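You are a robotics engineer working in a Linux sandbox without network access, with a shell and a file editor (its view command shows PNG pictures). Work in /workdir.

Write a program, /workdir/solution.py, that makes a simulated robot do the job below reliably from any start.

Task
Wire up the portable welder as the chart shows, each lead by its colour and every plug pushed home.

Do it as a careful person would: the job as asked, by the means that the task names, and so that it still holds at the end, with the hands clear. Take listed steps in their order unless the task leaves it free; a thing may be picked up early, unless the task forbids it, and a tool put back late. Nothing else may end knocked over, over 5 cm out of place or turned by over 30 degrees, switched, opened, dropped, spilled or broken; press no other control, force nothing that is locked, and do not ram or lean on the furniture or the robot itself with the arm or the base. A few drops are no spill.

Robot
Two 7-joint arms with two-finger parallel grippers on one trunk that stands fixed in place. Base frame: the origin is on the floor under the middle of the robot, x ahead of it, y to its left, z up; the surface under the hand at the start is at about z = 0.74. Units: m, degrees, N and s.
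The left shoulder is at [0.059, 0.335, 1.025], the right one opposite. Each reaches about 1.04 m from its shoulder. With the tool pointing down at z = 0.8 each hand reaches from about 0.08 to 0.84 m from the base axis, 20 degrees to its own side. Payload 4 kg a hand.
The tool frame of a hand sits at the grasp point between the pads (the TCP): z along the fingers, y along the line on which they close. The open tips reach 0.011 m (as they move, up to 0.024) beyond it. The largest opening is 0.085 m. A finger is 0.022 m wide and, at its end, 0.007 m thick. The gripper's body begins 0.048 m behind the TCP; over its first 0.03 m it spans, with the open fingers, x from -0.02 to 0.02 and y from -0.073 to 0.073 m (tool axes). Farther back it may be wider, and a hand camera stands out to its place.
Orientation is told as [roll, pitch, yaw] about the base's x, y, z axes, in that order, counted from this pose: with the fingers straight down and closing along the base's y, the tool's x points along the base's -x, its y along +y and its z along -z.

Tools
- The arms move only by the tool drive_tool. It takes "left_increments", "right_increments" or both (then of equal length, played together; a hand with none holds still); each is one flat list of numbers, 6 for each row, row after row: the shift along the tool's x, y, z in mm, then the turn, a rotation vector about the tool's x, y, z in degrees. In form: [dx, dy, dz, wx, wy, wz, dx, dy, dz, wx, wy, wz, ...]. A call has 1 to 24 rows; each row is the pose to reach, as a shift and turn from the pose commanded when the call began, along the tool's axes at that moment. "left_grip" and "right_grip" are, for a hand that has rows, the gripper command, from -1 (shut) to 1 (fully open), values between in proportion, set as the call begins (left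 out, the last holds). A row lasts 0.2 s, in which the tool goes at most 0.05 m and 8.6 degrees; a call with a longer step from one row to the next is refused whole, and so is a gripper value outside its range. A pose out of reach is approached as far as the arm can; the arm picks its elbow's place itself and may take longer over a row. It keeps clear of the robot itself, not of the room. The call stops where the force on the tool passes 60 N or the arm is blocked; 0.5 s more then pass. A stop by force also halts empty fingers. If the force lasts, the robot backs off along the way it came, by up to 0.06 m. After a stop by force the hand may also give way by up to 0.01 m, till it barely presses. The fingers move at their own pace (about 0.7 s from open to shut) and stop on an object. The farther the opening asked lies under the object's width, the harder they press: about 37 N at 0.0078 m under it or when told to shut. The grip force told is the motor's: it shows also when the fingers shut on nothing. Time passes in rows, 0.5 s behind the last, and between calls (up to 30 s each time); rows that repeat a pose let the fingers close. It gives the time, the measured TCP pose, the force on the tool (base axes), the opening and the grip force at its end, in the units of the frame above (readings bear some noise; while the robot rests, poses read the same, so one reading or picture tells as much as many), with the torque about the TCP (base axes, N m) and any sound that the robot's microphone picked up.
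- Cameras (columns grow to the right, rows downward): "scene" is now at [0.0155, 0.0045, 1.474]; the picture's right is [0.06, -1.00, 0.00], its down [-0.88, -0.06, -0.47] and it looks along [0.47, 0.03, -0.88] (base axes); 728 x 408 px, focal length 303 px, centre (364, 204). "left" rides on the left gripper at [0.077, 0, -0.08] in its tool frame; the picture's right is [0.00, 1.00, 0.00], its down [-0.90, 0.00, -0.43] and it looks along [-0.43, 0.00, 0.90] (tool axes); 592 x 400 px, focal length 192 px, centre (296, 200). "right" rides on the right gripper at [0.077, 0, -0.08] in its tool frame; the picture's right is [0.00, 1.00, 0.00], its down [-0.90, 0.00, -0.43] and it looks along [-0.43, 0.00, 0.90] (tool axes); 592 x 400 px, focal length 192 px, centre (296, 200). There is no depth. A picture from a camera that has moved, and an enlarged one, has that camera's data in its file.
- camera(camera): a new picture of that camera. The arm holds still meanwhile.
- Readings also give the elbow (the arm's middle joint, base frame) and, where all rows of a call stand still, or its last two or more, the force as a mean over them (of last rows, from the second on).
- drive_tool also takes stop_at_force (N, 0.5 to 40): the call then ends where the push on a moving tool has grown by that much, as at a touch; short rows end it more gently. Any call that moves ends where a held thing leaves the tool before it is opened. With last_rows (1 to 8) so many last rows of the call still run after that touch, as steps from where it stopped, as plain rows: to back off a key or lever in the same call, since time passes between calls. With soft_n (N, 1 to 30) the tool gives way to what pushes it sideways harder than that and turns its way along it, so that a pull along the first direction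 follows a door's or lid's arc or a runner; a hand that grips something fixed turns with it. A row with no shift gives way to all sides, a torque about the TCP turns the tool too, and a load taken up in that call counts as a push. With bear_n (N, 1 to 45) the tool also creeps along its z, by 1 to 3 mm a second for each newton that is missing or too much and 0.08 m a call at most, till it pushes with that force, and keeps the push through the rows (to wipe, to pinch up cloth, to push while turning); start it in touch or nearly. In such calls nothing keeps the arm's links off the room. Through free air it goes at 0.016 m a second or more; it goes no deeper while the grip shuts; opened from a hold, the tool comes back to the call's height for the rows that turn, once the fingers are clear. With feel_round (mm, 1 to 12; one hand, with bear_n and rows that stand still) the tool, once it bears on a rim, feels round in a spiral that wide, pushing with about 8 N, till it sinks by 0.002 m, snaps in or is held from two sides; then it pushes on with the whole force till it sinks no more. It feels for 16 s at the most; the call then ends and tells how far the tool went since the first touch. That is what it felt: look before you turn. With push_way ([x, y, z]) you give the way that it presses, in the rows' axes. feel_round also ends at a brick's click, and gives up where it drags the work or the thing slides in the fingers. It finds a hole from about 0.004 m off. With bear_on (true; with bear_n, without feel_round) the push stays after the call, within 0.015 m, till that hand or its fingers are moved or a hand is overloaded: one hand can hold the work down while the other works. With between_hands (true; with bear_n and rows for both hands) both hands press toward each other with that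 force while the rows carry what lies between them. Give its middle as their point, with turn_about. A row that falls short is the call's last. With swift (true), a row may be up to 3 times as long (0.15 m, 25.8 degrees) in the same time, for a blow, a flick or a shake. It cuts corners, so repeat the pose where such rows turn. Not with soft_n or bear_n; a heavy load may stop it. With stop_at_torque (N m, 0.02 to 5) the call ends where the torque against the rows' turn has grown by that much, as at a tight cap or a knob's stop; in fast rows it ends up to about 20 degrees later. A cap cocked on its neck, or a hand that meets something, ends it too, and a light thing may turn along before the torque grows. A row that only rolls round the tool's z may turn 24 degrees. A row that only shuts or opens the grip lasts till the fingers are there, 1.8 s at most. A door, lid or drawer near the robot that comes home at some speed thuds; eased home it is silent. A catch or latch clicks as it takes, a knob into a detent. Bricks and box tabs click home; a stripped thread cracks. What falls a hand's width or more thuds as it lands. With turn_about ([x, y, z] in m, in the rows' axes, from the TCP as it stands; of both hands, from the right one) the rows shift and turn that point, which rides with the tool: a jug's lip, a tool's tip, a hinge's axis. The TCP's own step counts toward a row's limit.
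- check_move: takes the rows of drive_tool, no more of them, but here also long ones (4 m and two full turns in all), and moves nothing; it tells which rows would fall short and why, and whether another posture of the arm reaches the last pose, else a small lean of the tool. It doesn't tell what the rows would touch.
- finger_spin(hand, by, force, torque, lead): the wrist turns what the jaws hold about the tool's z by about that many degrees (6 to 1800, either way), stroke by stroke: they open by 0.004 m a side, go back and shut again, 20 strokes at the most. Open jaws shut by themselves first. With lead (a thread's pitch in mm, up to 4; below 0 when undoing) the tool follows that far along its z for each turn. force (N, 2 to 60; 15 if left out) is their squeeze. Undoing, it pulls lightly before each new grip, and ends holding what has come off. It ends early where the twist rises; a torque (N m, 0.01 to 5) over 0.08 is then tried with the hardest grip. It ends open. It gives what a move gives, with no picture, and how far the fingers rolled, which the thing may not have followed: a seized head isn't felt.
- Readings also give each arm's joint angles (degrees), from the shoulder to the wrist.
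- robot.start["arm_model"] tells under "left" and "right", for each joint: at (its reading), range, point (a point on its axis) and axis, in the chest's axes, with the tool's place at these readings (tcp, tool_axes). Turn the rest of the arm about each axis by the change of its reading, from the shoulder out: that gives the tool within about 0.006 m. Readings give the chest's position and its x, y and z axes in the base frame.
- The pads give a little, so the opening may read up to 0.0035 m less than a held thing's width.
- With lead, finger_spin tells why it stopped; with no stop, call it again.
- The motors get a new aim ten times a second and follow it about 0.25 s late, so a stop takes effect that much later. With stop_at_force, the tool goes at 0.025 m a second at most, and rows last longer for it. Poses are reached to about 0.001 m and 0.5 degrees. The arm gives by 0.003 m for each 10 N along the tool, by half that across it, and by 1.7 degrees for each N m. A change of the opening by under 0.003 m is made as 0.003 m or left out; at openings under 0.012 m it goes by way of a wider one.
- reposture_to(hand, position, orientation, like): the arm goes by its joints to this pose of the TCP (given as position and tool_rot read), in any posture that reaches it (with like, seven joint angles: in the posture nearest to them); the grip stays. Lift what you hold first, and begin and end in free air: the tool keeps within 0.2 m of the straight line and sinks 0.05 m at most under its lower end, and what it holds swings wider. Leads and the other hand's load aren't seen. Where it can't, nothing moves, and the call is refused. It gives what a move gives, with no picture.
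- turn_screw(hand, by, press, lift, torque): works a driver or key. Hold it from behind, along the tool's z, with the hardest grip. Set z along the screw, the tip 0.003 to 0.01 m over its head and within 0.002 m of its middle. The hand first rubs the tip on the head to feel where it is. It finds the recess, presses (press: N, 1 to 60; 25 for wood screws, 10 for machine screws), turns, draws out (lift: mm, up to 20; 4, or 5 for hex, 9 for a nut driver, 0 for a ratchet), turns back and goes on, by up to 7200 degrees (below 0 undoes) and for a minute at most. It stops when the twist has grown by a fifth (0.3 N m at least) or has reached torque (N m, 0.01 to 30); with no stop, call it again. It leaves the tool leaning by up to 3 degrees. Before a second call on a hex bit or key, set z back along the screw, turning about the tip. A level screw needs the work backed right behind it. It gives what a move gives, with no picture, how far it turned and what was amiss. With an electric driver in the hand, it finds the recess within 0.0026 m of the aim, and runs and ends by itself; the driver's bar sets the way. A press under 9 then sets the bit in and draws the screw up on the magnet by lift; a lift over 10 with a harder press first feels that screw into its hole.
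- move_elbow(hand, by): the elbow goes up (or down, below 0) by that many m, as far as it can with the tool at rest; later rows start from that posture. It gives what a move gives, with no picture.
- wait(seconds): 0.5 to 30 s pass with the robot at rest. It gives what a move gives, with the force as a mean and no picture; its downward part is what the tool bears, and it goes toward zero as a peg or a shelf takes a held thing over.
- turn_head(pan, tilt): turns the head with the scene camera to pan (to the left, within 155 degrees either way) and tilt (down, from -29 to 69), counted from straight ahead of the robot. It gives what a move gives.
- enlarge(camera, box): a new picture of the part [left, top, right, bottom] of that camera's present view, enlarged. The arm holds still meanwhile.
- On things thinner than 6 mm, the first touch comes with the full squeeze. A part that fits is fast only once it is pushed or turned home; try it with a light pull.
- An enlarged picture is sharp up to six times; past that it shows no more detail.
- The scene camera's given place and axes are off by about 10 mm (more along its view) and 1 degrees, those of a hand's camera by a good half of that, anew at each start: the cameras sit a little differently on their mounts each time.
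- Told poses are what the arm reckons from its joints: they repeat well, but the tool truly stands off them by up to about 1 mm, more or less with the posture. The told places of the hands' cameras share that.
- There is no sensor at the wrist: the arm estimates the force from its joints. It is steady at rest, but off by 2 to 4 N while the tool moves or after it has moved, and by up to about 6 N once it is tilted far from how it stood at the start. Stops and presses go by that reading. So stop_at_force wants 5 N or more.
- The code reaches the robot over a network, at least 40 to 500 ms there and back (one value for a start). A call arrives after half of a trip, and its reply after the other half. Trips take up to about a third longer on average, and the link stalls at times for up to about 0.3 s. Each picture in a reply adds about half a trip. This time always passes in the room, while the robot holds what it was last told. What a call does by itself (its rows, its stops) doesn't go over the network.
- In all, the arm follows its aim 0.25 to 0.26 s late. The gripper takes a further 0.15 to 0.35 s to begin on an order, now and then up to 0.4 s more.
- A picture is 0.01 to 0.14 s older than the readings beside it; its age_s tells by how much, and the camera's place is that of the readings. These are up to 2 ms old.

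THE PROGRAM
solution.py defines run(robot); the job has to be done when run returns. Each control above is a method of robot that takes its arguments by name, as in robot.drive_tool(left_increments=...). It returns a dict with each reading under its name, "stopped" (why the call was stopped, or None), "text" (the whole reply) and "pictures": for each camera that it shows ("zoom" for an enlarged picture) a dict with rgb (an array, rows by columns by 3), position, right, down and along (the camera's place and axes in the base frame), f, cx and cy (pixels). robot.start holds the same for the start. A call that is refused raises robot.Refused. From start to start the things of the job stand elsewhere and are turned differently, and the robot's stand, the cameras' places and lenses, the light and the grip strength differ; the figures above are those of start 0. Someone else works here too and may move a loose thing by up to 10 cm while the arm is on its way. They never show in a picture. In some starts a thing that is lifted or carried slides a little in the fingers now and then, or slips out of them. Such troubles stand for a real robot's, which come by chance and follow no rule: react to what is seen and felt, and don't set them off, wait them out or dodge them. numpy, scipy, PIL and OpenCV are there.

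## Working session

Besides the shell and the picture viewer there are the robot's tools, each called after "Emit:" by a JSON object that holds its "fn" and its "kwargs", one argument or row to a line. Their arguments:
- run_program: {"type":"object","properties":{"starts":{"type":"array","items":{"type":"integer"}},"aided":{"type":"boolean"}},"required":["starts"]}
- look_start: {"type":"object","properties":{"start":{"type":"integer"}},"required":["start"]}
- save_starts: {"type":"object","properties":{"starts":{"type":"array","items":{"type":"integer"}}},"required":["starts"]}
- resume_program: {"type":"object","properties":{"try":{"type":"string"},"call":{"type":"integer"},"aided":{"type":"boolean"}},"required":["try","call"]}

Start 0 reads:
time_s: 0.0
left_position: [0.4965, 0.2209, 1.0441]
left_tool_rot: [0.0, 0.0, 0.1]
left_ft_force: [0.0, 0.0, 0.0]
left_wrist_torque: [0.0, 0.0, 0.0]
left_gripper_width: 0.0853
left_grasp_force: 0.1
left_joint angles: [-10.9, 24.3, -38.0, 81.4, 14.9, 79.4, 152.6]
left_elbow: [0.225, 0.369, 1.41]
right_position: [0.5238, -0.1434, 1.0277]
right_tool_rot: [0.1, 0.1, 0.1]
right_ft_force: [0.0, 0.0, 0.0]
right_wrist_torque: [0.0, 0.0, 0.0]
right_gripper_width: 0.0853
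right_grasp_force: 0.1
right_joint angles: [-0.7, 32.4, -39.9, 73.3, 20.2, 81.3, 142.3]
right_elbow: [0.2819, -0.3398, 1.382]
chest position: [-0.0, -0.0, 1.0246]
chest axes: [[1.0, 0.0004, 0.0], [-0.0004, 1.0, 0.0], [0.0, 0.0, 1.0]]
head pan, tilt: [3.7, 61.8]
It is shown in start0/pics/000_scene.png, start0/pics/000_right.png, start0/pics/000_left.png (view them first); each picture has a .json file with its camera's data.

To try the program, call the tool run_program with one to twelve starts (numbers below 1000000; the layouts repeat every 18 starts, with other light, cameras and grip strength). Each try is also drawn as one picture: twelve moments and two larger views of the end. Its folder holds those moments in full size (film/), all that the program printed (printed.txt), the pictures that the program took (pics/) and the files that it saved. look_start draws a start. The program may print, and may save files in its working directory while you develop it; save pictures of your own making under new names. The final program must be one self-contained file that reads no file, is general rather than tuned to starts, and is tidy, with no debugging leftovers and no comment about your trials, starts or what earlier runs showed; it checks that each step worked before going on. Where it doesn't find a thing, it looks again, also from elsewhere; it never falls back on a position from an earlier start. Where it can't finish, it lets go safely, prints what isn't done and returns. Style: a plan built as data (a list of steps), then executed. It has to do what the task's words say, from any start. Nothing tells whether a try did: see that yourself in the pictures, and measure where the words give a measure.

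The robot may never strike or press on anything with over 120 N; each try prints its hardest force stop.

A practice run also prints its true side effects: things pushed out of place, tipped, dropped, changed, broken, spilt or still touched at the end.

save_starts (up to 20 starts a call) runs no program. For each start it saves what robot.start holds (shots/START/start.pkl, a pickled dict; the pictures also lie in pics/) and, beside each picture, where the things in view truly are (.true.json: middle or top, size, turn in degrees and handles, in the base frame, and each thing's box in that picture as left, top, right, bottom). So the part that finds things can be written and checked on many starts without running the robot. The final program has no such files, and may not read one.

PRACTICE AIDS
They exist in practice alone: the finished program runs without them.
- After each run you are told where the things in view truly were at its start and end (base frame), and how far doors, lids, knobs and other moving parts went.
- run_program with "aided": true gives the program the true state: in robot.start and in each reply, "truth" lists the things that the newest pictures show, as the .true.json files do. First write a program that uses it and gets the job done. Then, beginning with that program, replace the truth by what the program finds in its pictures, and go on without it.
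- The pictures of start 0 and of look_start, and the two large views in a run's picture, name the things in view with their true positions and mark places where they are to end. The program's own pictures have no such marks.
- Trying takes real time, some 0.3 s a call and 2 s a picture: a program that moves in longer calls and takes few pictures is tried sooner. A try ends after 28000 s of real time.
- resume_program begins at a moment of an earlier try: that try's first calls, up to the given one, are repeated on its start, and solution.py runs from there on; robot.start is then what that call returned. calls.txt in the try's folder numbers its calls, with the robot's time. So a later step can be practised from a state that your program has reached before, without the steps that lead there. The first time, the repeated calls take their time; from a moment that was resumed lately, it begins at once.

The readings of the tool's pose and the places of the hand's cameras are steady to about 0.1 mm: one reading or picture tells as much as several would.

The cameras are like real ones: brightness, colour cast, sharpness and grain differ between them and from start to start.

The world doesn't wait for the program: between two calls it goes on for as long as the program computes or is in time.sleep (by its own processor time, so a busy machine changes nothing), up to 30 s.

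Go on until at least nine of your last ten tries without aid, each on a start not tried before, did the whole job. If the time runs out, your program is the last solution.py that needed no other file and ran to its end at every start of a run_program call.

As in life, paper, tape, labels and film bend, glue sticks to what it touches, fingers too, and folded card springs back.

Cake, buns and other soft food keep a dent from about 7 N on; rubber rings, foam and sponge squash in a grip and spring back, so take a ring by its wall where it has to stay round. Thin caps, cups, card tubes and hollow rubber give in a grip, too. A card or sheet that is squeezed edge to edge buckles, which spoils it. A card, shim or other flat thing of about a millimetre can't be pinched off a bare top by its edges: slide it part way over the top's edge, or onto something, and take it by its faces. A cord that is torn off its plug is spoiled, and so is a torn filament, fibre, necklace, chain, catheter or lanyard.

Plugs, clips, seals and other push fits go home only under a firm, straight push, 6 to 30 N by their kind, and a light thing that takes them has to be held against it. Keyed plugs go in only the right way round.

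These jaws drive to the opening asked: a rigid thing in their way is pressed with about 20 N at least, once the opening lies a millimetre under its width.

```bash
cd /workdir; ls -laR . | head -50; cat start0/pics/*.json; nproc; free -g; python3 --version
```

```text
.:
total 16
drwxr-xr-x  4 agent agent 4096 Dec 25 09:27 .
drwxr-xr-x 22 root  root  4096 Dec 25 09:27 ..
drwxr-xr-x  2 agent agent 4096 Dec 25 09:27 pics
drwxr-xr-x  3 agent agent 4096 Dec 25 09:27 start0

./pics:
total 8
drwxr-xr-x 2 agent agent 4096 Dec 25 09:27 .
drwxr-xr-x 4 agent agent 4096 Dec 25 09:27 ..

./start0:
total 12
drwxr-xr-x 3 agent agent 4096 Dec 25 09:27 .
drwxr-xr-x 4 agent agent 4096 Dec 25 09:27 ..
drwxr-xr-x 2 agent agent 4096 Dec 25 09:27 pics

./start0/pics:
total 1108
drwxr-xr-x 2 agent agent   4096 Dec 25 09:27 .
drwxr-xr-x 3 agent agent   4096 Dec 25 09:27 ..
-rw-r--r-- 1 agent agent    195 Jan  1  1970 000_left.json
-rw-r--r-- 1 agent agent 342298 Jan  1  1970 000_left.png
-rw-r--r-- 1 agent agent    194 Jan  1  1970 000_right.json
-rw-r--r-- 1 agent agent 359295 Jan  1  1970 000_right.png
-rw-r--r-- 1 agent agent    197 Jan  1  1970 000_scene.json
-rw-r--r-- 1 agent agent 409142 Jan  1  1970 000_scene.png
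{"position": [0.4186, 0.2216, 1.1248], "right": [-0.0029, 1.0, 0.0001], "down": [0.9024, 0.0025, 0.4309], "along": [0.4309, 0.0013, -0.9024], "f": 191.5, "cx": 296.0, "cy": 200.0, "age_s": 0.023}{"position": [0.447, -0.1432, 1.1078], "right": [-0.0025, 1.0, 0.0021], "down": [0.9027, 0.0014, 0.4302], "along": [0.4302, 0.003, -0.9027], "f": 191.5, "cx": 296.0, "cy": 200.0, "age_s": 0.045}{"position": [0.0155, 0.0045, 1.474], "right": [0.0641, -0.9979, 0.0], "down": [-0.8796, -0.0565, -0.4723], "along": [0.4713, 0.0303, -0.8814], "f": 302.7, "cx": 364.0, "cy": 204.0, "age_s": 0.036}2
               total        used        free      shared  buff/cache   available
Mem:               3           0           3           0           0           3
Swap:              0           0           0
Python 3.13.15
```

View /workdir/start0/pics/000_scene.png

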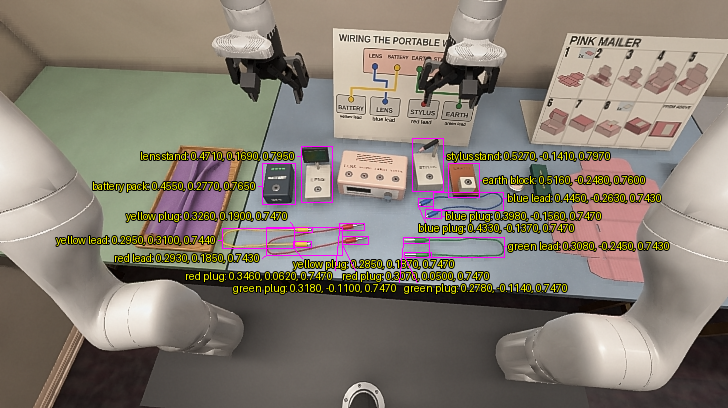

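View /workdir/start0/pics/000_right.png

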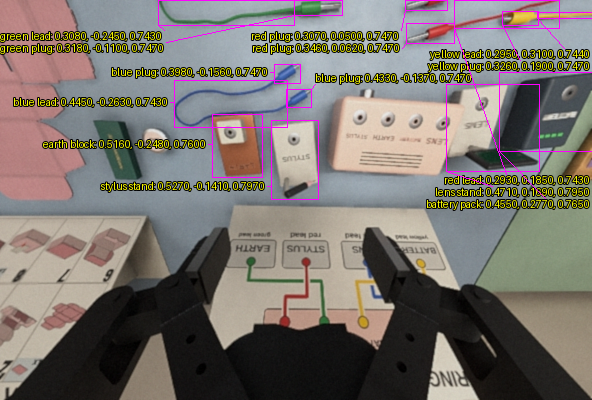

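View /workdir/start0/pics/000_left.png

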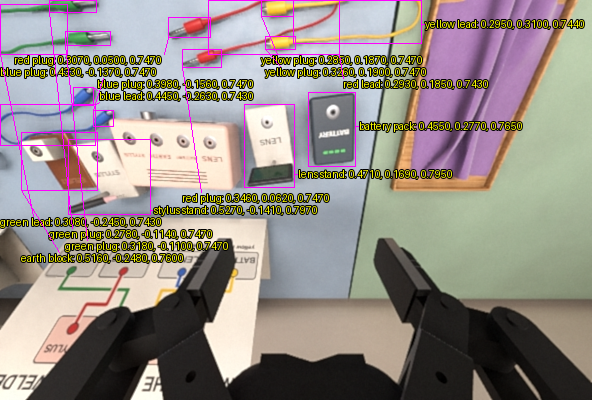

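Emit:
{"fn": "save_starts", "kwargs": {
  "starts": [0,1,2,3,4,5,6,7,8,9,10,11,12,13,14,15,16,17]
}}

```text
shots/0: start.pkl, pics/000_scene.true.json, pics/000_right.true.json, pics/000_left.true.json
shots/1: start.pkl, pics/000_scene.true.json, pics/000_right.true.json, pics/000_left.true.json
shots/2: start.pkl, pics/000_scene.true.json, pics/000_right.true.json, pics/000_left.true.json
shots/3: start.pkl, pics/000_scene.true.json, pics/000_right.true.json, pics/000_left.true.json
shots/4: start.pkl, pics/000_scene.true.json, pics/000_right.true.json, pics/000_left.true.json
shots/5: start.pkl, pics/000_scene.true.json, pics/000_right.true.json, pics/000_left.true.json
shots/6: start.pkl, pics/000_scene.true.json, pics/000_right.true.json, pics/000_left.true.json
shots/7: start.pkl, pics/000_scene.true.json, pics/000_right.true.json, pics/000_left.true.json
shots/8: start.pkl, pics/000_scene.true.json, pics/000_right.true.json, pics/000_left.true.json
shots/9: start.pkl, pics/000_scene.true.json, pics/000_right.true.json, pics/000_left.true.json
shots/10: start.pkl, pics/000_scene.true.json, pics/000_right.true.json, pics/000_left.true.json
shots/11: start.pkl, pics/000_scene.true.json, pics/000_right.true.json, pics/000_left.true.json
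shots/12: start.pkl, pics/000_scene.true.json, pics/000_right.true.json, pics/000_left.true.json
shots/13: start.pkl, pics/000_scene.true.json, pics/000_right.true.json, pics/000_left.true.json
shots/14: start.pkl, pics/000_scene.true.json, pics/000_right.true.json, pics/000_left.true.json
shots/15: start.pkl, pics/000_scene.true.json, pics/000_right.true.json, pics/000_left.true.json
shots/16: start.pkl, pics/000_scene.true.json, pics/000_right.true.json, pics/000_left.true.json
shots/17: start.pkl, pics/000_scene.true.json, pics/000_right.true.json, pics/000_left.true.json
```

```bash
cd /workdir; ls -R shots/0; cat shots/0/pics/000_scene.true.json; echo; python3 -c "
import pickle
s=pickle.load(open('shots/0/start.pkl','rb'))
for k,v in s.items():
    if k=='pictures':
        for c,p in v.items(): print(c,{a:(b if a!='rgb' else b.shape) for a,b in p.items()})
    else: print(k,repr(v))
"; pip list 2>/dev/null
```

```text
shots/0:
pics
start.pkl

shots/0/pics:
000_left.json
000_left.png
000_left.true.json
000_right.json
000_right.png
000_right.true.json
000_scene.json
000_scene.png
000_scene.true.json
{"time_s": 0.0, "things": [{"name": "yellow lead", "centre": [0.295, 0.31, 0.744], "corners": [[0.276, 0.396, 0.742], [0.283, 0.208, 0.747], [0.324, 0.212, 0.747], [0.301, 0.398, 0.742]], "top_z": 0.747, "box": [222, 228, 294, 248]}, {"name": "yellow plug", "centre": [0.285, 0.187, 0.747], "size": [0.014, 0.014, 0.048], "yaw": 66.0, "tilt": 89, "foot_top_z": [0.74, 0.754], "box": [293, 241, 311, 247]}, {"name": "yellow plug", "centre": [0.326, 0.19, 0.747], "size": [0.014, 0.014, 0.048], "yaw": -172.0, "tilt": 90, "foot_top_z": [0.74, 0.754], "box": [294, 227, 312, 232]}, {"name": "blue lead", "centre": [0.445, -0.263, 0.743], "corners": [[0.409, -0.175, 0.747], [0.448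, -0.35, 0.742], [0.474, -0.347, 0.742], [0.444, -0.155, 0.747]], "top_z": 0.747, "box": [433, 192, 503, 210]}, {"name": "blue plug", "centre": [0.398, -0.156, 0.747], "size": [0.014, 0.014, 0.048], "yaw": -146.0, "tilt": 90, "foot_top_z": [0.74, 0.754], "box": [425, 209, 441, 218]}, {"name": "blue plug", "centre": [0.433, -0.137, 0.747], "size": [0.014, 0.014, 0.048], "yaw": -142.0, "tilt": 90, "foot_top_z": [0.74, 0.754], "box": [418, 198, 433, 206]}, {"name": "red lead", "centre": [0.293, 0.185, 0.743], "corners": [[0.257, 0.266, 0.742], [0.299, 0.081, 0.747], [0.338, 0.093, 0.747], [0.284, 0.275, 0.742]], "top_z": 0.747, "box": [266, 227, 342, 255]}, {"name": "red plug", "centre": [0.307, 0.05, 0.747], "size": [0.014, 0.014, 0.068], "yaw": -77.0, "tilt": 90, "foot_top_z": [0.74, 0.754], "box": [342, 236, 368, 244]}, {"name": "red plug", "centre": [0.346, 0.062, 0.747], "size": [0.014, 0.014, 0.068], "yaw": -2.0, "tilt": 90, "foot_top_z": [0.74, 0.754], "box": [339, 223, 364, 230]}, {"name": "green lead", "centre": [0.308, -0.245, 0.743], "corners": [[0.28, -0.146, 0.747], [0.302, -0.334, 0.742], [0.332, -0.327, 0.742], [0.32, -0.142, 0.747]], "top_z": 0.747, "box": [429, 237, 504, 257]}, {"name": "green plug", "centre": [0.278, -0.114, 0.747], "size": [0.014, 0.014, 0.068], "yaw": -10.0, "tilt": 90, "foot_top_z": [0.74, 0.754], "box": [404, 252, 431, 257]}, {"name": "green plug", "centre": [0.318, -0.11, 0.747], "size": [0.014, 0.014, 0.068], "yaw": -5.0, "tilt": 90, "foot_top_z": [0.74, 0.754], "box": [403, 237, 429, 243]}, {"name": "stylus stand", "centre": [0.527, -0.141, 0.797], "size": [0.072, 0.11, 0.114], "yaw": -83.0, "tilt": 0, "foot_top_z": [0.74, 0.854], "box": [412, 138, 443, 191]}, {"name": "lens stand", "centre": [0.471, 0.169, 0.795], "size": [0.072, 0.112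, 0.109], "yaw": -83.0, "tilt": 0, "foot_top_z": [0.74, 0.849], "box": [301, 146, 332, 202]}, {"name": "battery pack", "centre": [0.455, 0.277, 0.765], "size": [0.072, 0.11, 0.05], "yaw": -84.0, "tilt": 0, "foot_top_z": [0.74, 0.79], "box": [262, 163, 295, 204]}, {"name": "earth block", "centre": [0.516, -0.248, 0.76], "size": [0.072, 0.11, 0.04], "yaw": -86.0, "tilt": 0, "foot_top_z": [0.74, 0.78], "box": [448, 163, 479, 197]}]}
stopped None
text 'time_s: 0.0\nleft_position: [0.4965, 0.2209, 1.0441]\nleft_tool_rot: [0.0, 0.0, 0.1]\nleft_ft_force: [0.0, 0.0, 0.0]\nleft_wrist_torque: [0.0, 0.0, 0.0]\nleft_gripper_width: 0.0853\nleft_grasp_force: 0.1\nleft_joint angles: [-10.9, 24.3, -38.0, 81.4, 14.9, 79.4, 152.6]\nleft_elbow: [0.225, 0.369, 1.41]\nright_position: [0.5238, -0.1434, 1.0277]\nright_tool_rot: [0.1, 0.1, 0.1]\nright_ft_force: [0.0, 0.0, 0.0]\nright_wrist_torque: [0.0, 0.0, 0.0]\nright_gripper_width: 0.0853\nright_grasp_force: 0.1\nright_joint angles: [-0.7, 32.4, -39.9, 73.3, 20.2, 81.3, 142.3]\nright_elbow: [0.2819, -0.3398, 1.382]\nchest position: [-0.0, -0.0, 1.0246]\nchest axes: [[1.0, 0.0004, 0.0], [-0.0004, 1.0, 0.0], [0.0, 0.0, 1.0]]\nhead pan, tilt: [3.7, 61.8]'
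time_s 0.0
left_position [0.4965, 0.2209, 1.0441]
left_tool_rot [0.0, 0.0, 0.1]
left_ft_force [0.0, 0.0, 0.0]
left_wrist_torque [0.0, 0.0, 0.0]
left_gripper_width 0.0853
left_grasp_force 0.1
left_joint angles [-10.9, 24.3, -38.0, 81.4, 14.9, 79.4, 152.6]
left_elbow [0.225, 0.369, 1.41]
right_position [0.5238, -0.1434, 1.0277]
right_tool_rot [0.1, 0.1, 0.1]
right_ft_force [0.0, 0.0, 0.0]
right_wrist_torque [0.0, 0.0, 0.0]
right_gripper_width 0.0853
right_grasp_force 0.1
right_joint angles [-0.7, 32.4, -39.9, 73.3, 20.2, 81.3, 142.3]
right_elbow [0.2819, -0.3398, 1.382]
chest position [-0.0, -0.0, 1.0246]
chest axes [[1.0, 0.0004, 0.0], [-0.0004, 1.0, 0.0], [0.0, 0.0, 1.0]]
head pan, tilt [3.7, 61.8]
scene {'position': array([0.0155, 0.0045, 1.474 ]), 'right': array([ 0.0641, -0.9979,  0.    ]), 'down': array([-0.8796, -0.0565, -0.4723]), 'along': array([ 0.4713,  0.0303, -0.8814]), 'f': 302.7, 'cx': 364.0, 'cy': 204.0, 'age_s': 0.036, 'rgb': (408, 728, 3)}
right {'position': array([ 0.447 , -0.1432,  1.1078]), 'right': array([-0.0025,  1.    ,  0.0021]), 'down': array([0.9027, 0.0014, 0.4302]), 'along': array([ 0.4302,  0.003 , -0.9027]), 'f': 191.5, 'cx': 296.0, 'cy': 200.0, 'age_s': 0.045, 'rgb': (400, 592, 3)}
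left {'position': array([0.4186, 0.2216, 1.1248]), 'right': array([-2.9e-03,  1.0e+00,  1.0e-04]), 'down': array([0.9024, 0.0025, 0.4309]), 'along': array([ 0.4309,  0.0013, -0.9024]), 'f': 191.5, 'cx': 296.0, 'cy': 200.0, 'age_s': 0.023, 'rgb': (400, 592, 3)}
arm_model {'left': {'at': [-10.94, 24.25, -38.03, 81.43, 14.91, 79.42, 152.6], 'range': [[-175.0, 175.0], [-126.0, 126.0], [-175.0, 175.0], [2.0, 145.0], [-175.0, 175.0], [-117.0, 117.0], [-175.0, 175.0]], 'point': [[0.06, 0.33, -0.1284], [0.059, 0.3353, 0.0], [0.1426, 0.3579, 0.1918], [0.2249, 0.3687, 0.3852], [0.4043, 0.269, 0.3485], [0.4967, 0.221, 0.329], [0.4965, 0.2208, 0.1615]], 'axis': [[0.0, 0.0, -1.0], [-0.1898, 0.9818, 0.0], [0.4033, 0.0779, 0.9117], [0.4019, 0.88, -0.253], [0.873, -0.4517, -0.184], [0.4595, 0.8882, -0.0001], [-0.0005, 0.0001, -1.0]], 'slides': [False, False, False, False, False, False, False], 'tcp': [0.4965, 0.2208, 0.0195], 'tool_axes': [[-1.0, -0.0008, 0.0005], [-0.0008, 1.0, 0.0001], [-0.0005, 0.0001, -1.0]]}, 'right': {'at': [-0.72, 32.38, -39.94, 73.26, 20.22, 81.35, 142.32], 'range': [[-175.0, 175.0], [-126.0, 126.0], [-175.0, 175.0], [2.0, 145.0], [-175.0, 175.0], [-117.0, 117.0], [-175.0, 175.0]], 'point': [[0.06, -0.33, -0.1284], [0.0599, -0.3354, 0.0], [0.1725, -0.3432, 0.1777], [0.2818, -0.3397, 0.3575], [0.4414, -0.2086, 0.3285], [0.5241, -0.1444, 0.3126], [0.5238, -0.1439, 0.1451]], 'axis': [[0.0, 0.0, 1.0], [0.0126, 0.9999, 0.0], [-0.5355, 0.0068, -0.8445], [-0.5325, 0.7735, 0.3438], [-0.782, -0.605, 0.1499], [-0.6116, 0.7911, 0.0023], [0.0009, -0.0022, 1.0]], 'slides': [False, False, False, False, False, False, False], 'tcp': [0.5237, -0.1436, 0.0031], 'tool_axes': [[-1.0, -0.0005, 0.0009], [-0.0005, 1.0, 0.0022], [-0.0009, 0.0022, -1.0]]}}
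```

```bash
cd /workdir; mkdir -p v; python3 -c "
from PIL import Image
for g in range(3):
    im=Image.new('RGB',(728*2,408*3))
    for i in range(6):
        im.paste(Image.open(f'shots/{g*6+i}/pics/000_scene.png'),((i%2)*728,(i//2)*408))
    im.save(f'v/m{g}.png')
"
```

```text
(no output)
```

View /workdir/v/m0.png

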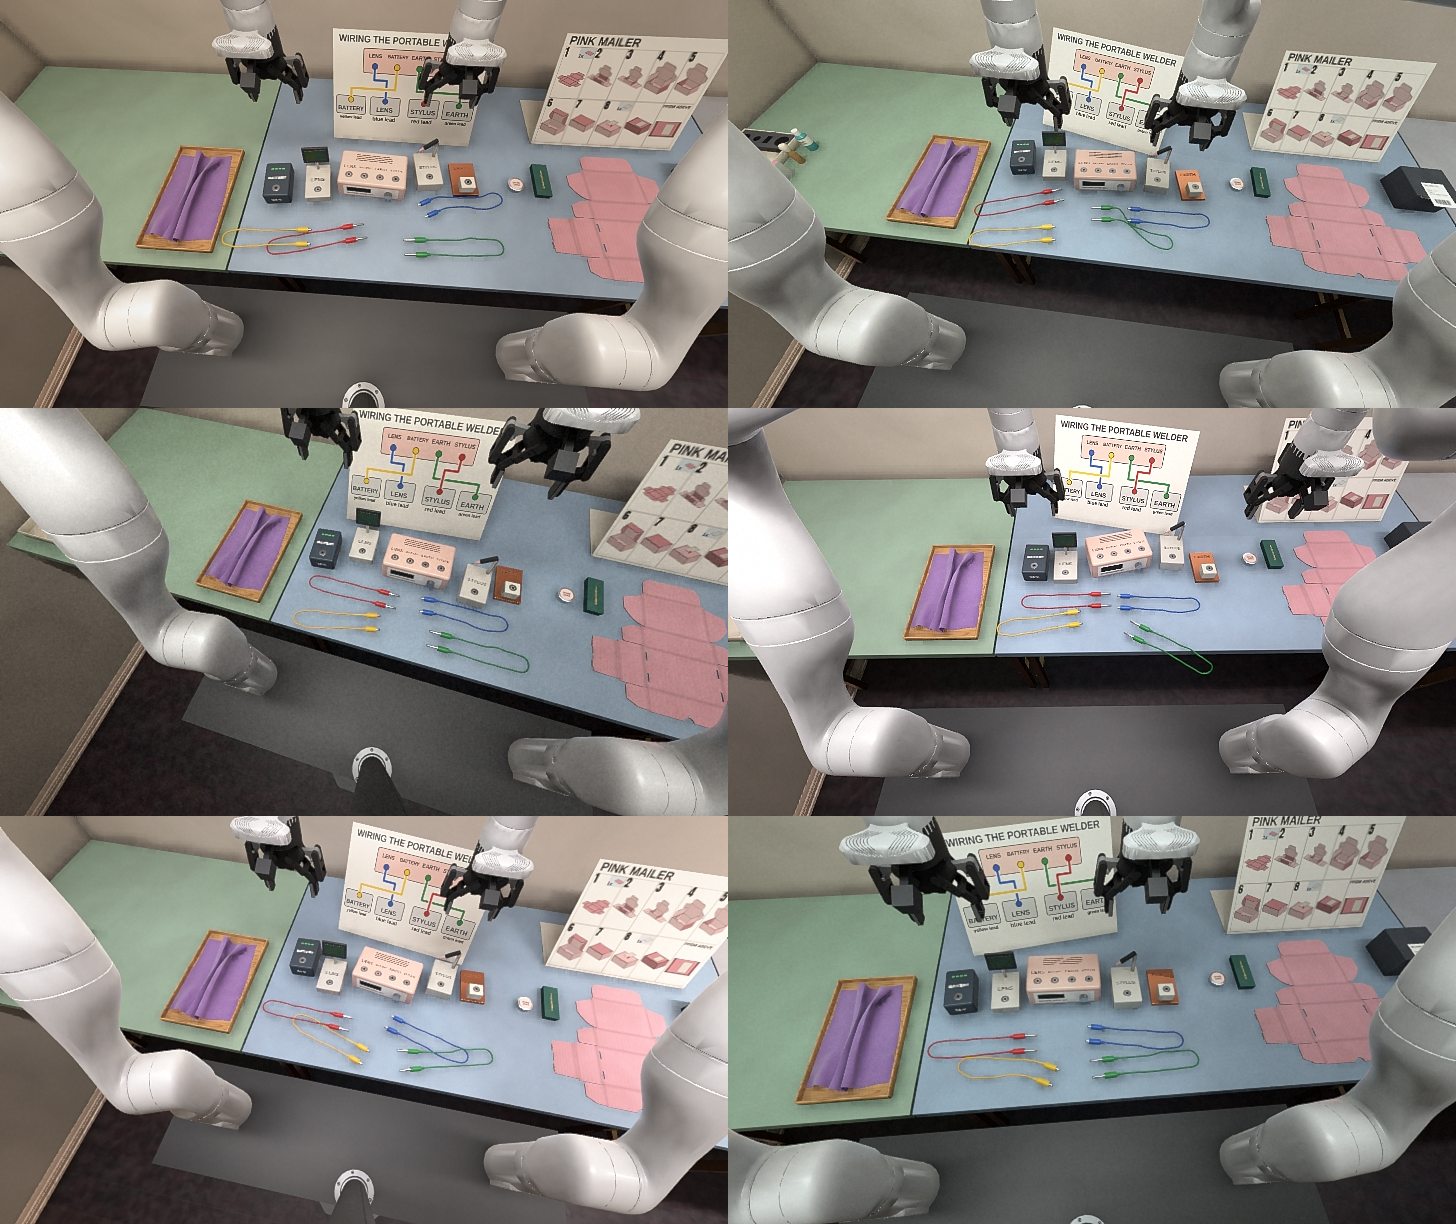

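View /workdir/v/m1.png

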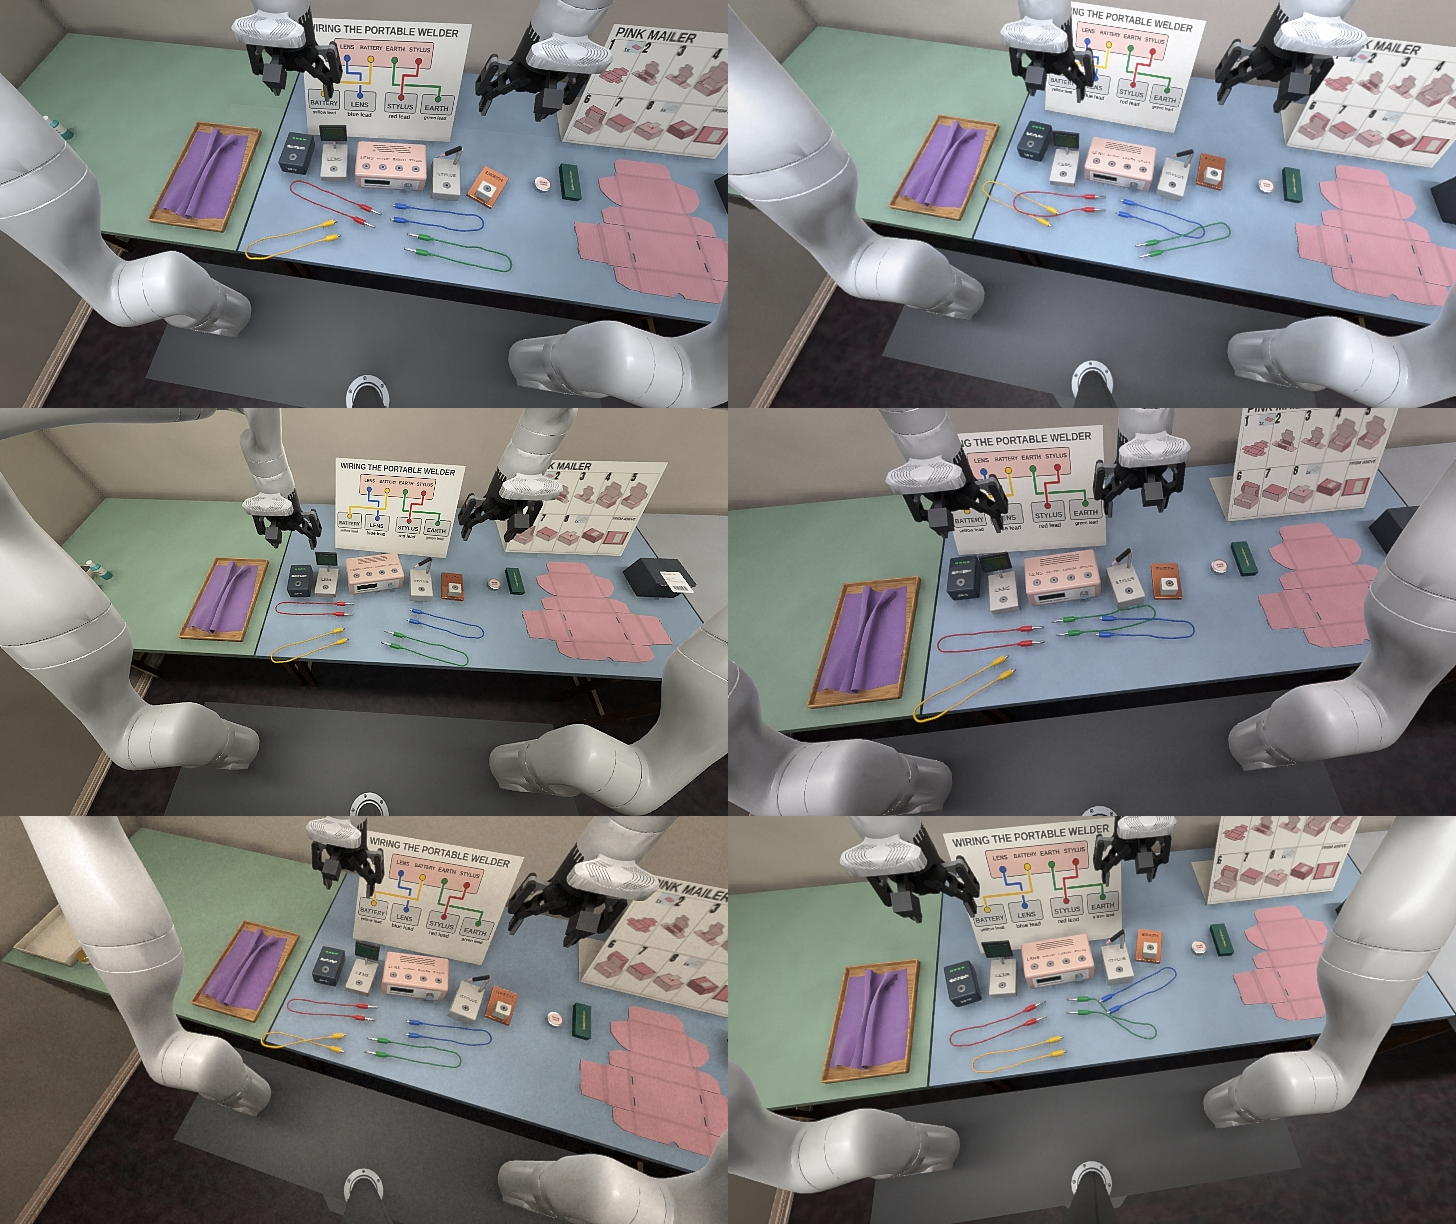

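View /workdir/v/m2.png

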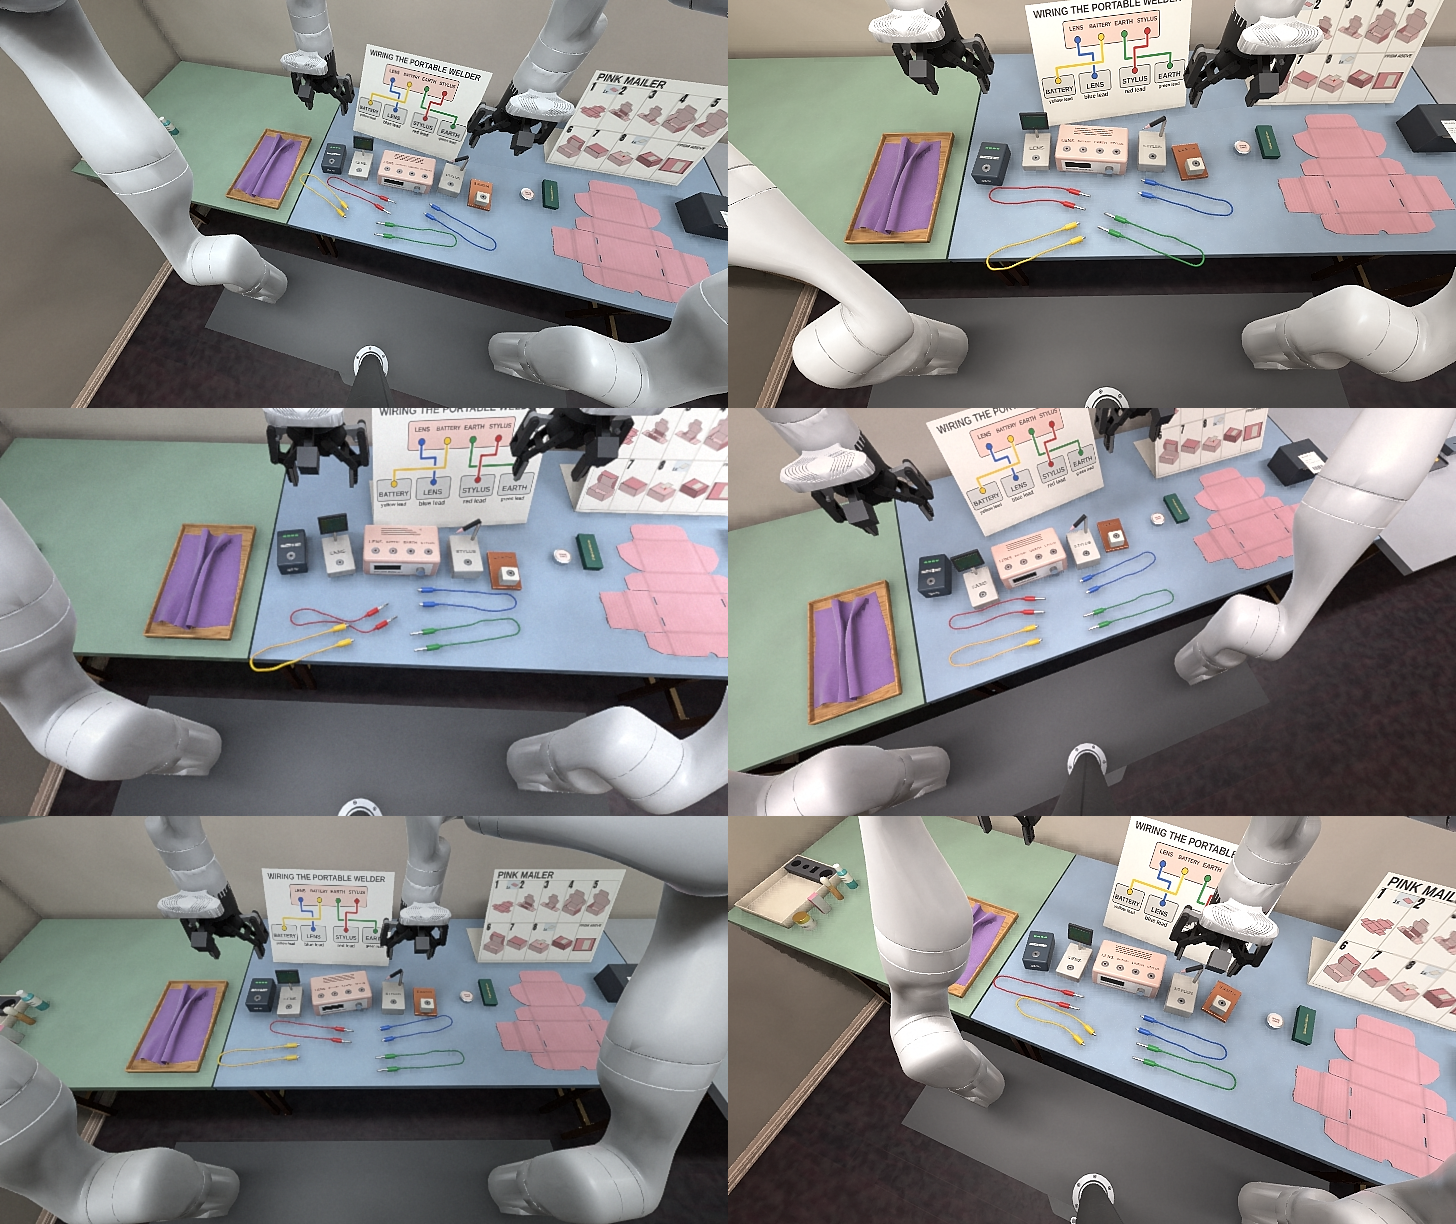

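```bash
cd /workdir; python3 -c "
import json,pickle
for s in range(18):
    seen={}
    print('--',s, end=' ')
    st=pickle.load(open(f'shots/{s}/start.pkl','rb'))
    print(st['left_position'],st['left_tool_rot'],st['right_position'],st['right_tool_rot'],st['head pan, tilt'],st['chest position'],st['scene']['f'] if 'scene' in st else '',st['left']['f'] if 'left' in st else '')
    print('   ',st['left_joint angles'],st['right_joint angles'])
    t=json.load(open(f'shots/{s}/pics/000_scene.true.json'))['things']
    print('   ',' | '.join(f\"{x['name'][:3]} {x['centre'][0]:.3f},{x['centre'][1]:.3f}\"+(f\" y{x['yaw']:.0f}\" if 'plug' not in x['name'] else '') for x in t if 'lead' not in x['name']), t[-1]['foot_top_z'])
"; python3 -c "
import pickle
s=pickle.load(open('shots/0/start.pkl','rb')); print(s.keys())"; python3 -c "
import numpy, scipy, cv2, PIL; print(numpy.__version__, scipy.__version__, cv2.__version__, PIL.__version__)
import importlib
for m in ['matplotlib','torch','sklearn','skimage','numba','mujoco']:
    print(m, importlib.util.find_spec(m) is not None)"
```

```text
-- 0 [0.4965, 0.2209, 1.0441] [0.0, 0.0, 0.1] [0.5238, -0.1434, 1.0277] [0.1, 0.1, 0.1] [3.7, 61.8] [-0.0, -0.0, 1.0246]  
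    [-10.9, 24.3, -38.0, 81.4, 14.9, 79.4, 152.6] [-0.7, 32.4, -39.9, 73.3, 20.2, 81.3, 142.3]
    yel 0.285,0.187 | yel 0.326,0.190 | blu 0.398,-0.156 | blu 0.433,-0.137 | red 0.307,0.050 | red 0.346,0.062 | gre 0.278,-0.114 | gre 0.318,-0.110 | sty 0.527,-0.141 y-83 | len 0.471,0.169 y-83 | bat 0.455,0.277 y-84 | ear 0.516,-0.248 y-86 [0.74, 0.78]
-- 1 [0.4315, 0.1585, 1.0894] [0.0, 0.0, 0.0] [0.4429, -0.123, 1.0649] [0.0, 0.0, 0.1] [6.9, 57.8] [0.0001, -0.0, 1.0248]  
    [3.5, 15.5, -28.6, 82.4, 7.4, 84.0, 148.0] [3.3, 21.2, -36.8, 81.3, 12.6, 81.7, 140.1]
    yel 0.344,0.153 | yel 0.383,0.161 | blu 0.435,-0.085 | blu 0.475,-0.084 | red 0.468,0.161 | red 0.506,0.174 | gre 0.428,0.008 | gre 0.467,0.013 | sty 0.597,-0.143 y-93 | por 0.577,0.019 y-85 | ear 0.586,-0.249 y-81 | len 0.602,0.180 y-83 [0.74, 0.849]
-- 2 [0.4789, 0.2571, 1.0568] [0.0, 0.0, 0.0] [0.4454, -0.1135, 1.1082] [0.0, 0.0, 0.0] [17.3, 66.5] [0.0002, 0.0, 1.0249]  
    [-7.5, 17.9, -23.9, 84.7, 7.3, 79.0, 163.2] [10.2, 20.1, -28.9, 73.0, 9.6, 89.2, 142.3]
    yel 0.258,0.093 | yel 0.297,0.101 | blu 0.348,-0.041 | blu 0.388,-0.038 | red 0.335,0.078 | red 0.375,0.078 | gre 0.257,-0.090 | gre 0.297,-0.090 | bat 0.456,0.289 y-85 | len 0.508,0.186 y-87 | sty 0.457,-0.148 y-94 | por 0.474,0.020 y-90 [0.74, 0.812]
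-- 3 [0.5272, 0.1296, 1.0273] [0.0, 0.0, 0.0] [0.4973, -0.3819, 1.0397] [0.0, -0.1, 0.0] [-0.5, 59.6] [-0.0001, 0.0001, 1.0248]  
    [1.9, 33.4, -38.7, 71.3, 20.3, 82.0, 141.3] [29.7, 24.1, 55.0, 86.4, -19.9, 79.8, -153.5]
    yel 0.385,0.051 | yel 0.424,0.057 | blu 0.437,-0.094 | blu 0.477,-0.096 | red 0.445,-0.021 | red 0.485,-0.021 | gre 0.342,-0.114 | gre 0.377,-0.135 | bat 0.590,0.170 y-92 | len 0.581,0.080 y-90 | ear 0.580,-0.347 y-89 | rou 0.605,-0.495 y-90 [0.74, 0.757]
-- 4 [0.4855, 0.244, 1.0547] [0.0, 0.0, 0.1] [0.5267, -0.133, 1.0305] [0.2, 0.0, 0.1] [12.3, 64.4] [0.0002, 0.0, 1.0247]  
    [-19.8, 23.8, -47.0, 82.7, 17.4, 81.0, 152.5] [1.1, 33.0, -39.3, 71.5, 20.3, 82.2, 141.7]
    yel 0.240,0.060 | yel 0.278,0.047 | blu 0.344,-0.024 | blu 0.382,-0.036 | red 0.322,0.127 | red 0.361,0.125 | gre 0.245,-0.092 | gre 0.293,-0.079 | sty 0.533,-0.144 y-98 | bat 0.525,0.273 y-88 | por 0.498,0.019 y-99 | len 0.481,0.180 y-90 [0.74, 0.849]
-- 5 [0.4222, 0.1805, 1.094] [0.0, 0.1, -0.1] [0.443, -0.1239, 1.0723] [-0.1, 0.0, -0.1] [-5.1, 62.0] [-0.0001, -0.0002, 1.0249]  
    [-3.7, 13.6, -33.8, 84.5, 7.6, 84.3, 150.0] [5.7, 20.3, -32.8, 80.2, 11.0, 82.7, 141.6]
    yel 0.254,0.077 | yel 0.290,0.060 | blu 0.346,-0.049 | blu 0.386,-0.056 | red 0.335,0.125 | red 0.375,0.125 | gre 0.259,-0.068 | gre 0.299,-0.066 | sty 0.489,-0.140 y-91 | por 0.511,0.017 y-91 | len 0.503,0.170 y-89 | ear 0.494,-0.243 y-92 [0.74, 0.78]
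-- 6 [0.4189, 0.19, 1.0786] [0.1, -0.1, 0.0] [0.4252, -0.1755, 1.0793] [0.0, 0.0, 0.0] [8.3, 63.1] [-0.0001, -0.0, 1.0247]  
    [-25.1, 20.8, -65.5, 87.6, 19.2, 83.8, 138.9] [-11.5, 16.8, -46.2, 85.9, 12.2, 82.4, 144.9]
    yel 0.272,0.139 | yel 0.308,0.155 | blu 0.345,-0.023 | blu 0.385,-0.022 | red 0.325,0.068 | red 0.363,0.056 | gre 0.268,-0.076 | gre 0.308,-0.079 | sty 0.476,-0.132 y-88 | len 0.491,0.174 y-82 | bat 0.498,0.281 y-92 | ear 0.479,-0.251 y-117 [0.74, 0.78]
-- 7 [0.4292, 0.1647, 1.0587] [0.0, 0.0, 0.0] [0.4244, -0.1776, 1.1064] [0.0, 0.1, 0.0] [10.4, 63.8] [0.0, -0.0001, 1.0247]  
    [-4.5, 17.3, -38.5, 87.7, 10.8, 78.9, 145.1] [-13.9, 17.0, -50.1, 81.6, 12.9, 87.5, 144.4]
    yel 0.282,0.192 | yel 0.320,0.181 | blu 0.344,-0.011 | blu 0.383,-0.019 | red 0.342,0.072 | red 0.382,0.078 | gre 0.248,-0.096 | gre 0.274,-0.084 | len 0.457,0.175 y-87 | por 0.477,0.021 y-92 | bat 0.524,0.281 y-95 | sty 0.471,-0.132 y-98 [0.74, 0.854]
-- 8 [0.4985, 0.2168, 1.0144] [0.0, 0.0, 0.2] [0.4924, -0.2306, 1.0658] [0.0, -0.1, 0.0] [3.6, 57.5] [0.0001, -0.0001, 1.0249]  
    [-9.3, 25.4, -36.0, 85.0, 15.1, 74.5, 151.8] [-26.2, 32.2, -67.9, 79.1, 29.6, 87.8, 140.6]
    yel 0.363,0.107 | yel 0.400,0.123 | blu 0.445,-0.116 | blu 0.484,-0.125 | red 0.460,0.113 | red 0.500,0.114 | gre 0.359,-0.046 | gre 0.398,-0.056 | bat 0.574,0.271 y-86 | len 0.581,0.180 y-90 | ear 0.593,-0.253 y-95 | sty 0.580,-0.140 y-90 [0.74, 0.854]
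-- 9 [0.4294, 0.1629, 1.0591] [-0.1, 0.0, 0.0] [0.4426, -0.1251, 1.0572] [0.0, 0.0, 0.1] [-6.6, 61.9] [-0.0, 0.0002, 1.0248]  
    [1.9, 15.9, -29.6, 87.8, 7.8, 78.5, 148.0] [1.1, 21.8, -39.7, 82.7, 13.9, 80.5, 139.0]
    yel 0.272,0.177 | yel 0.308,0.194 | blu 0.345,-0.062 | blu 0.388,-0.075 | red 0.344,0.120 | red 0.384,0.119 | gre 0.358,0.023 | gre 0.397,0.033 | sty 0.472,-0.130 y-81 | len 0.494,0.184 y-85 | por 0.499,0.027 y-87 | ear 0.481,-0.244 y-97 [0.74, 0.78]
-- 10 [0.5021, 0.2076, 1.0462] [0.0, 0.0, -0.1] [0.4278, -0.1679, 1.1069] [0.0, 0.0, 0.0] [16.3, 63.7] [-0.0001, 0.0001, 1.0248]  
    [-7.1, 24.8, -35.0, 79.5, 14.1, 80.1, 152.3] [-9.6, 17.2, -46.2, 80.4, 12.3, 87.6, 144.2]
    yel 0.237,0.168 | yel 0.276,0.177 | blu 0.340,-0.023 | blu 0.380,-0.016 | red 0.349,0.125 | red 0.388,0.128 | gre 0.259,0.060 | gre 0.298,0.066 | len 0.477,0.169 y-90 | bat 0.478,0.274 y-87 | por 0.505,0.018 y-81 | sty 0.479,-0.144 y-98 [0.74, 0.854]
-- 11 [0.419, 0.191, 1.0748] [0.0, -0.1, 0.1] [0.5199, -0.1572, 1.0152] [0.2, 0.0, 0.2] [-7.7, 66.1] [0.0, -0.0002, 1.0248]  
    [-9.6, 13.7, -39.2, 88.8, 8.8, 80.5, 149.7] [-3.4, 31.9, -40.9, 77.0, 20.5, 78.5, 143.0]
    yel 0.243,0.045 | yel 0.281,0.049 | blu 0.344,-0.116 | blu 0.381,-0.102 | red 0.341,0.096 | red 0.383,0.096 | gre 0.348,-0.022 | gre 0.388,-0.026 | sty 0.475,-0.144 y-88 | ear 0.534,-0.252 y-106 | por 0.490,0.017 y-86 | wir 0.675,0.031 y-89 [0.74, 1.005]
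-- 12 [0.4822, 0.2509, 1.0483] [-0.1, 0.0, 0.0] [0.4317, -0.1572, 1.0664] [0.0, 0.0, 0.0] [14.2, 62.3] [-0.0001, -0.0001, 1.0248]  
    [-18.5, 22.1, -42.4, 84.7, 14.9, 78.9, 155.4] [-7.1, 19.0, -44.4, 85.6, 13.3, 80.9, 142.2]
    yel 0.334,0.201 | yel 0.366,0.200 | blu 0.394,-0.088 | blu 0.432,-0.102 | red 0.383,0.071 | red 0.422,0.062 | gre 0.292,0.043 | gre 0.332,0.047 | bat 0.534,0.288 y-84 | len 0.536,0.185 y-88 | sty 0.545,-0.138 y-98 | ear 0.520,-0.243 y-93 [0.74, 0.78]
-- 13 [0.4774, 0.2597, 1.0511] [0.0, 0.0, 0.2] [0.414, -0.198, 1.0728] [0.0, 0.2, 0.0] [-0.9, 62.5] [0.0, -0.0001, 1.0249]  
    [140.1, -46.2, 82.9, 88.1, 46.0, 96.4, 126.3] [-29.6, 22.4, -71.2, 89.5, 21.2, 83.6, 137.2]
    yel 0.293,0.061 | yel 0.331,0.075 | blu 0.414,-0.118 | blu 0.452,-0.131 | red 0.386,0.070 | red 0.424,0.057 | gre 0.314,-0.022 | gre 0.351,-0.038 | bat 0.507,0.286 y-97 | len 0.552,0.170 y-90 | ear 0.516,-0.244 y-83 | sty 0.541,-0.141 y-96 [0.74, 0.854]
-- 14 [0.4533, 0.0777, 1.0778] [0.0, 0.0, 0.1] [0.4667, -0.2787, 1.0914] [0.3, 0.0, -0.1] [2.3, 62.4] [0.0001, -0.0, 1.0248]  
    [18.9, 23.2, -21.6, 73.1, 8.4, 85.3, 140.3] [-39.8, 34.3, -83.9, 81.2, 34.0, 93.7, 139.7]
    yel 0.298,0.051 | yel 0.335,0.065 | blu 0.405,-0.146 | blu 0.445,-0.143 | red 0.352,-0.041 | red 0.385,-0.019 | gre 0.293,-0.140 | gre 0.332,-0.131 | len 0.535,0.083 y-77 | sty 0.539,-0.239 y-87 | bat 0.534,0.199 y-82 | ear 0.511,-0.341 y-90 [0.74, 0.78]
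-- 15 [0.4315, 0.1591, 1.0702] [0.0, 0.1, 0.0] [0.462, -0.2857, 1.0859] [0.0, 0.0, 0.1] [-21.4, 66.8] [0.0, 0.0001, 1.0248]  
    [-10.1, 20.0, -49.2, 84.9, 15.1, 82.1, 140.4] [-41.0, 30.5, -78.8, 83.0, 29.9, 90.4, 144.3]
    yel 0.258,0.031 | yel 0.298,0.029 | blu 0.347,-0.169 | blu 0.386,-0.164 | red 0.340,0.010 | red 0.377,-0.004 | gre 0.240,-0.147 | gre 0.280,-0.147 | len 0.457,0.121 y-88 | bat 0.530,0.230 y-100 | ear 0.501,-0.291 y-97 | sty 0.475,-0.185 y-92 [0.74, 0.854]
-- 16 [0.4755, 0.2627, 1.0709] [0.0, 0.0, 0.1] [0.5325, -0.1107, 1.013] [0.0, 0.0, 0.0] [-0.2, 57.5] [0.0001, 0.0, 1.0247]  
    [-8.0, 17.0, -23.4, 83.3, 6.7, 81.2, 164.4] [7.6, 34.0, -31.6, 70.7, 17.2, 79.9, 142.3]
    yel 0.388,0.207 | yel 0.428,0.211 | blu 0.448,-0.077 | blu 0.487,-0.068 | red 0.443,0.069 | red 0.482,0.062 | gre 0.350,-0.071 | gre 0.390,-0.067 | sty 0.593,-0.097 y-92 | ear 0.589,-0.204 y-93 | por 0.596,0.071 y-79 | len 0.584,0.236 y-89 [0.74, 0.849]
-- 17 [0.4772, 0.4057, 1.0988] [0.0, 0.0, 0.0] [0.3746, -0.0325, 1.0418] [0.0, 0.0, 0.0] [22.1, 64.5] [-0.0, 0.0, 1.0248]  
    [35.7, 25.6, 73.6, 80.4, -24.5, 91.8, -144.5] [39.1, 17.9, -5.6, 86.0, 1.8, 76.2, 135.1]
    yel 0.256,0.169 | yel 0.293,0.153 | blu 0.343,0.019 | blu 0.383,0.019 | red 0.335,0.235 | red 0.374,0.239 | gre 0.267,-0.009 | gre 0.307,-0.006 | sty 0.479,-0.042 y-86 | por 0.487,0.118 y-85 | bat 0.460,0.381 y-75 | ear 0.515,-0.152 y-102 [0.74, 0.78]
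dict_keys(['stopped', 'text', 'time_s', 'left_position', 'left_tool_rot', 'left_ft_force', 'left_wrist_torque', 'left_gripper_width', 'left_grasp_force', 'left_joint angles', 'left_elbow', 'right_position', 'right_tool_rot', 'right_ft_force', 'right_wrist_torque', 'right_gripper_width', 'right_grasp_force', 'right_joint angles', 'right_elbow', 'chest position', 'chest axes', 'head pan, tilt', 'pictures', 'arm_model'])
2.3.5 1.16.1 4.12.0 12.3.0
matplotlib False
torch False
sklearn False
skimage False
numba False
mujoco True
```

Emit:
{"fn": "look_start", "kwargs": {
  "start": 1
}}

```text
time_s: 0.0
left_position: [0.4315, 0.1585, 1.0894]
left_tool_rot: [0.0, 0.0, 0.0]
left_ft_force: [0.0, 0.0, 0.0]
left_wrist_torque: [0.0, 0.0, 0.0]
left_gripper_width: 0.0851
left_grasp_force: 0.1
left_joint angles: [3.5, 15.5, -28.6, 82.4, 7.4, 84.0, 148.0]
left_elbow: [0.1699, 0.3301, 1.4313]
right_position: [0.4429, -0.123, 1.0649]
right_tool_rot: [0.0, 0.0, 0.1]
right_ft_force: [0.0, 0.0, 0.0]
right_wrist_torque: [0.0, 0.0, 0.0]
right_gripper_width: 0.0851
right_grasp_force: 0.0
right_joint angles: [3.3, 21.2, -36.8, 81.3, 12.6, 81.7, 140.1]
right_elbow: [0.2091, -0.3279, 1.419]
chest position: [0.0001, -0.0, 1.0248]
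chest axes: [[1.0, 0.0004, 0.0], [-0.0004, 1.0, 0.0], [0.0, 0.0, 1.0]]
head pan, tilt: [6.9, 57.8]
pictures: runs/002_start1/pics/000_scene.png, runs/002_start1/pics/000_right.png, runs/002_start1/pics/000_left.png
```

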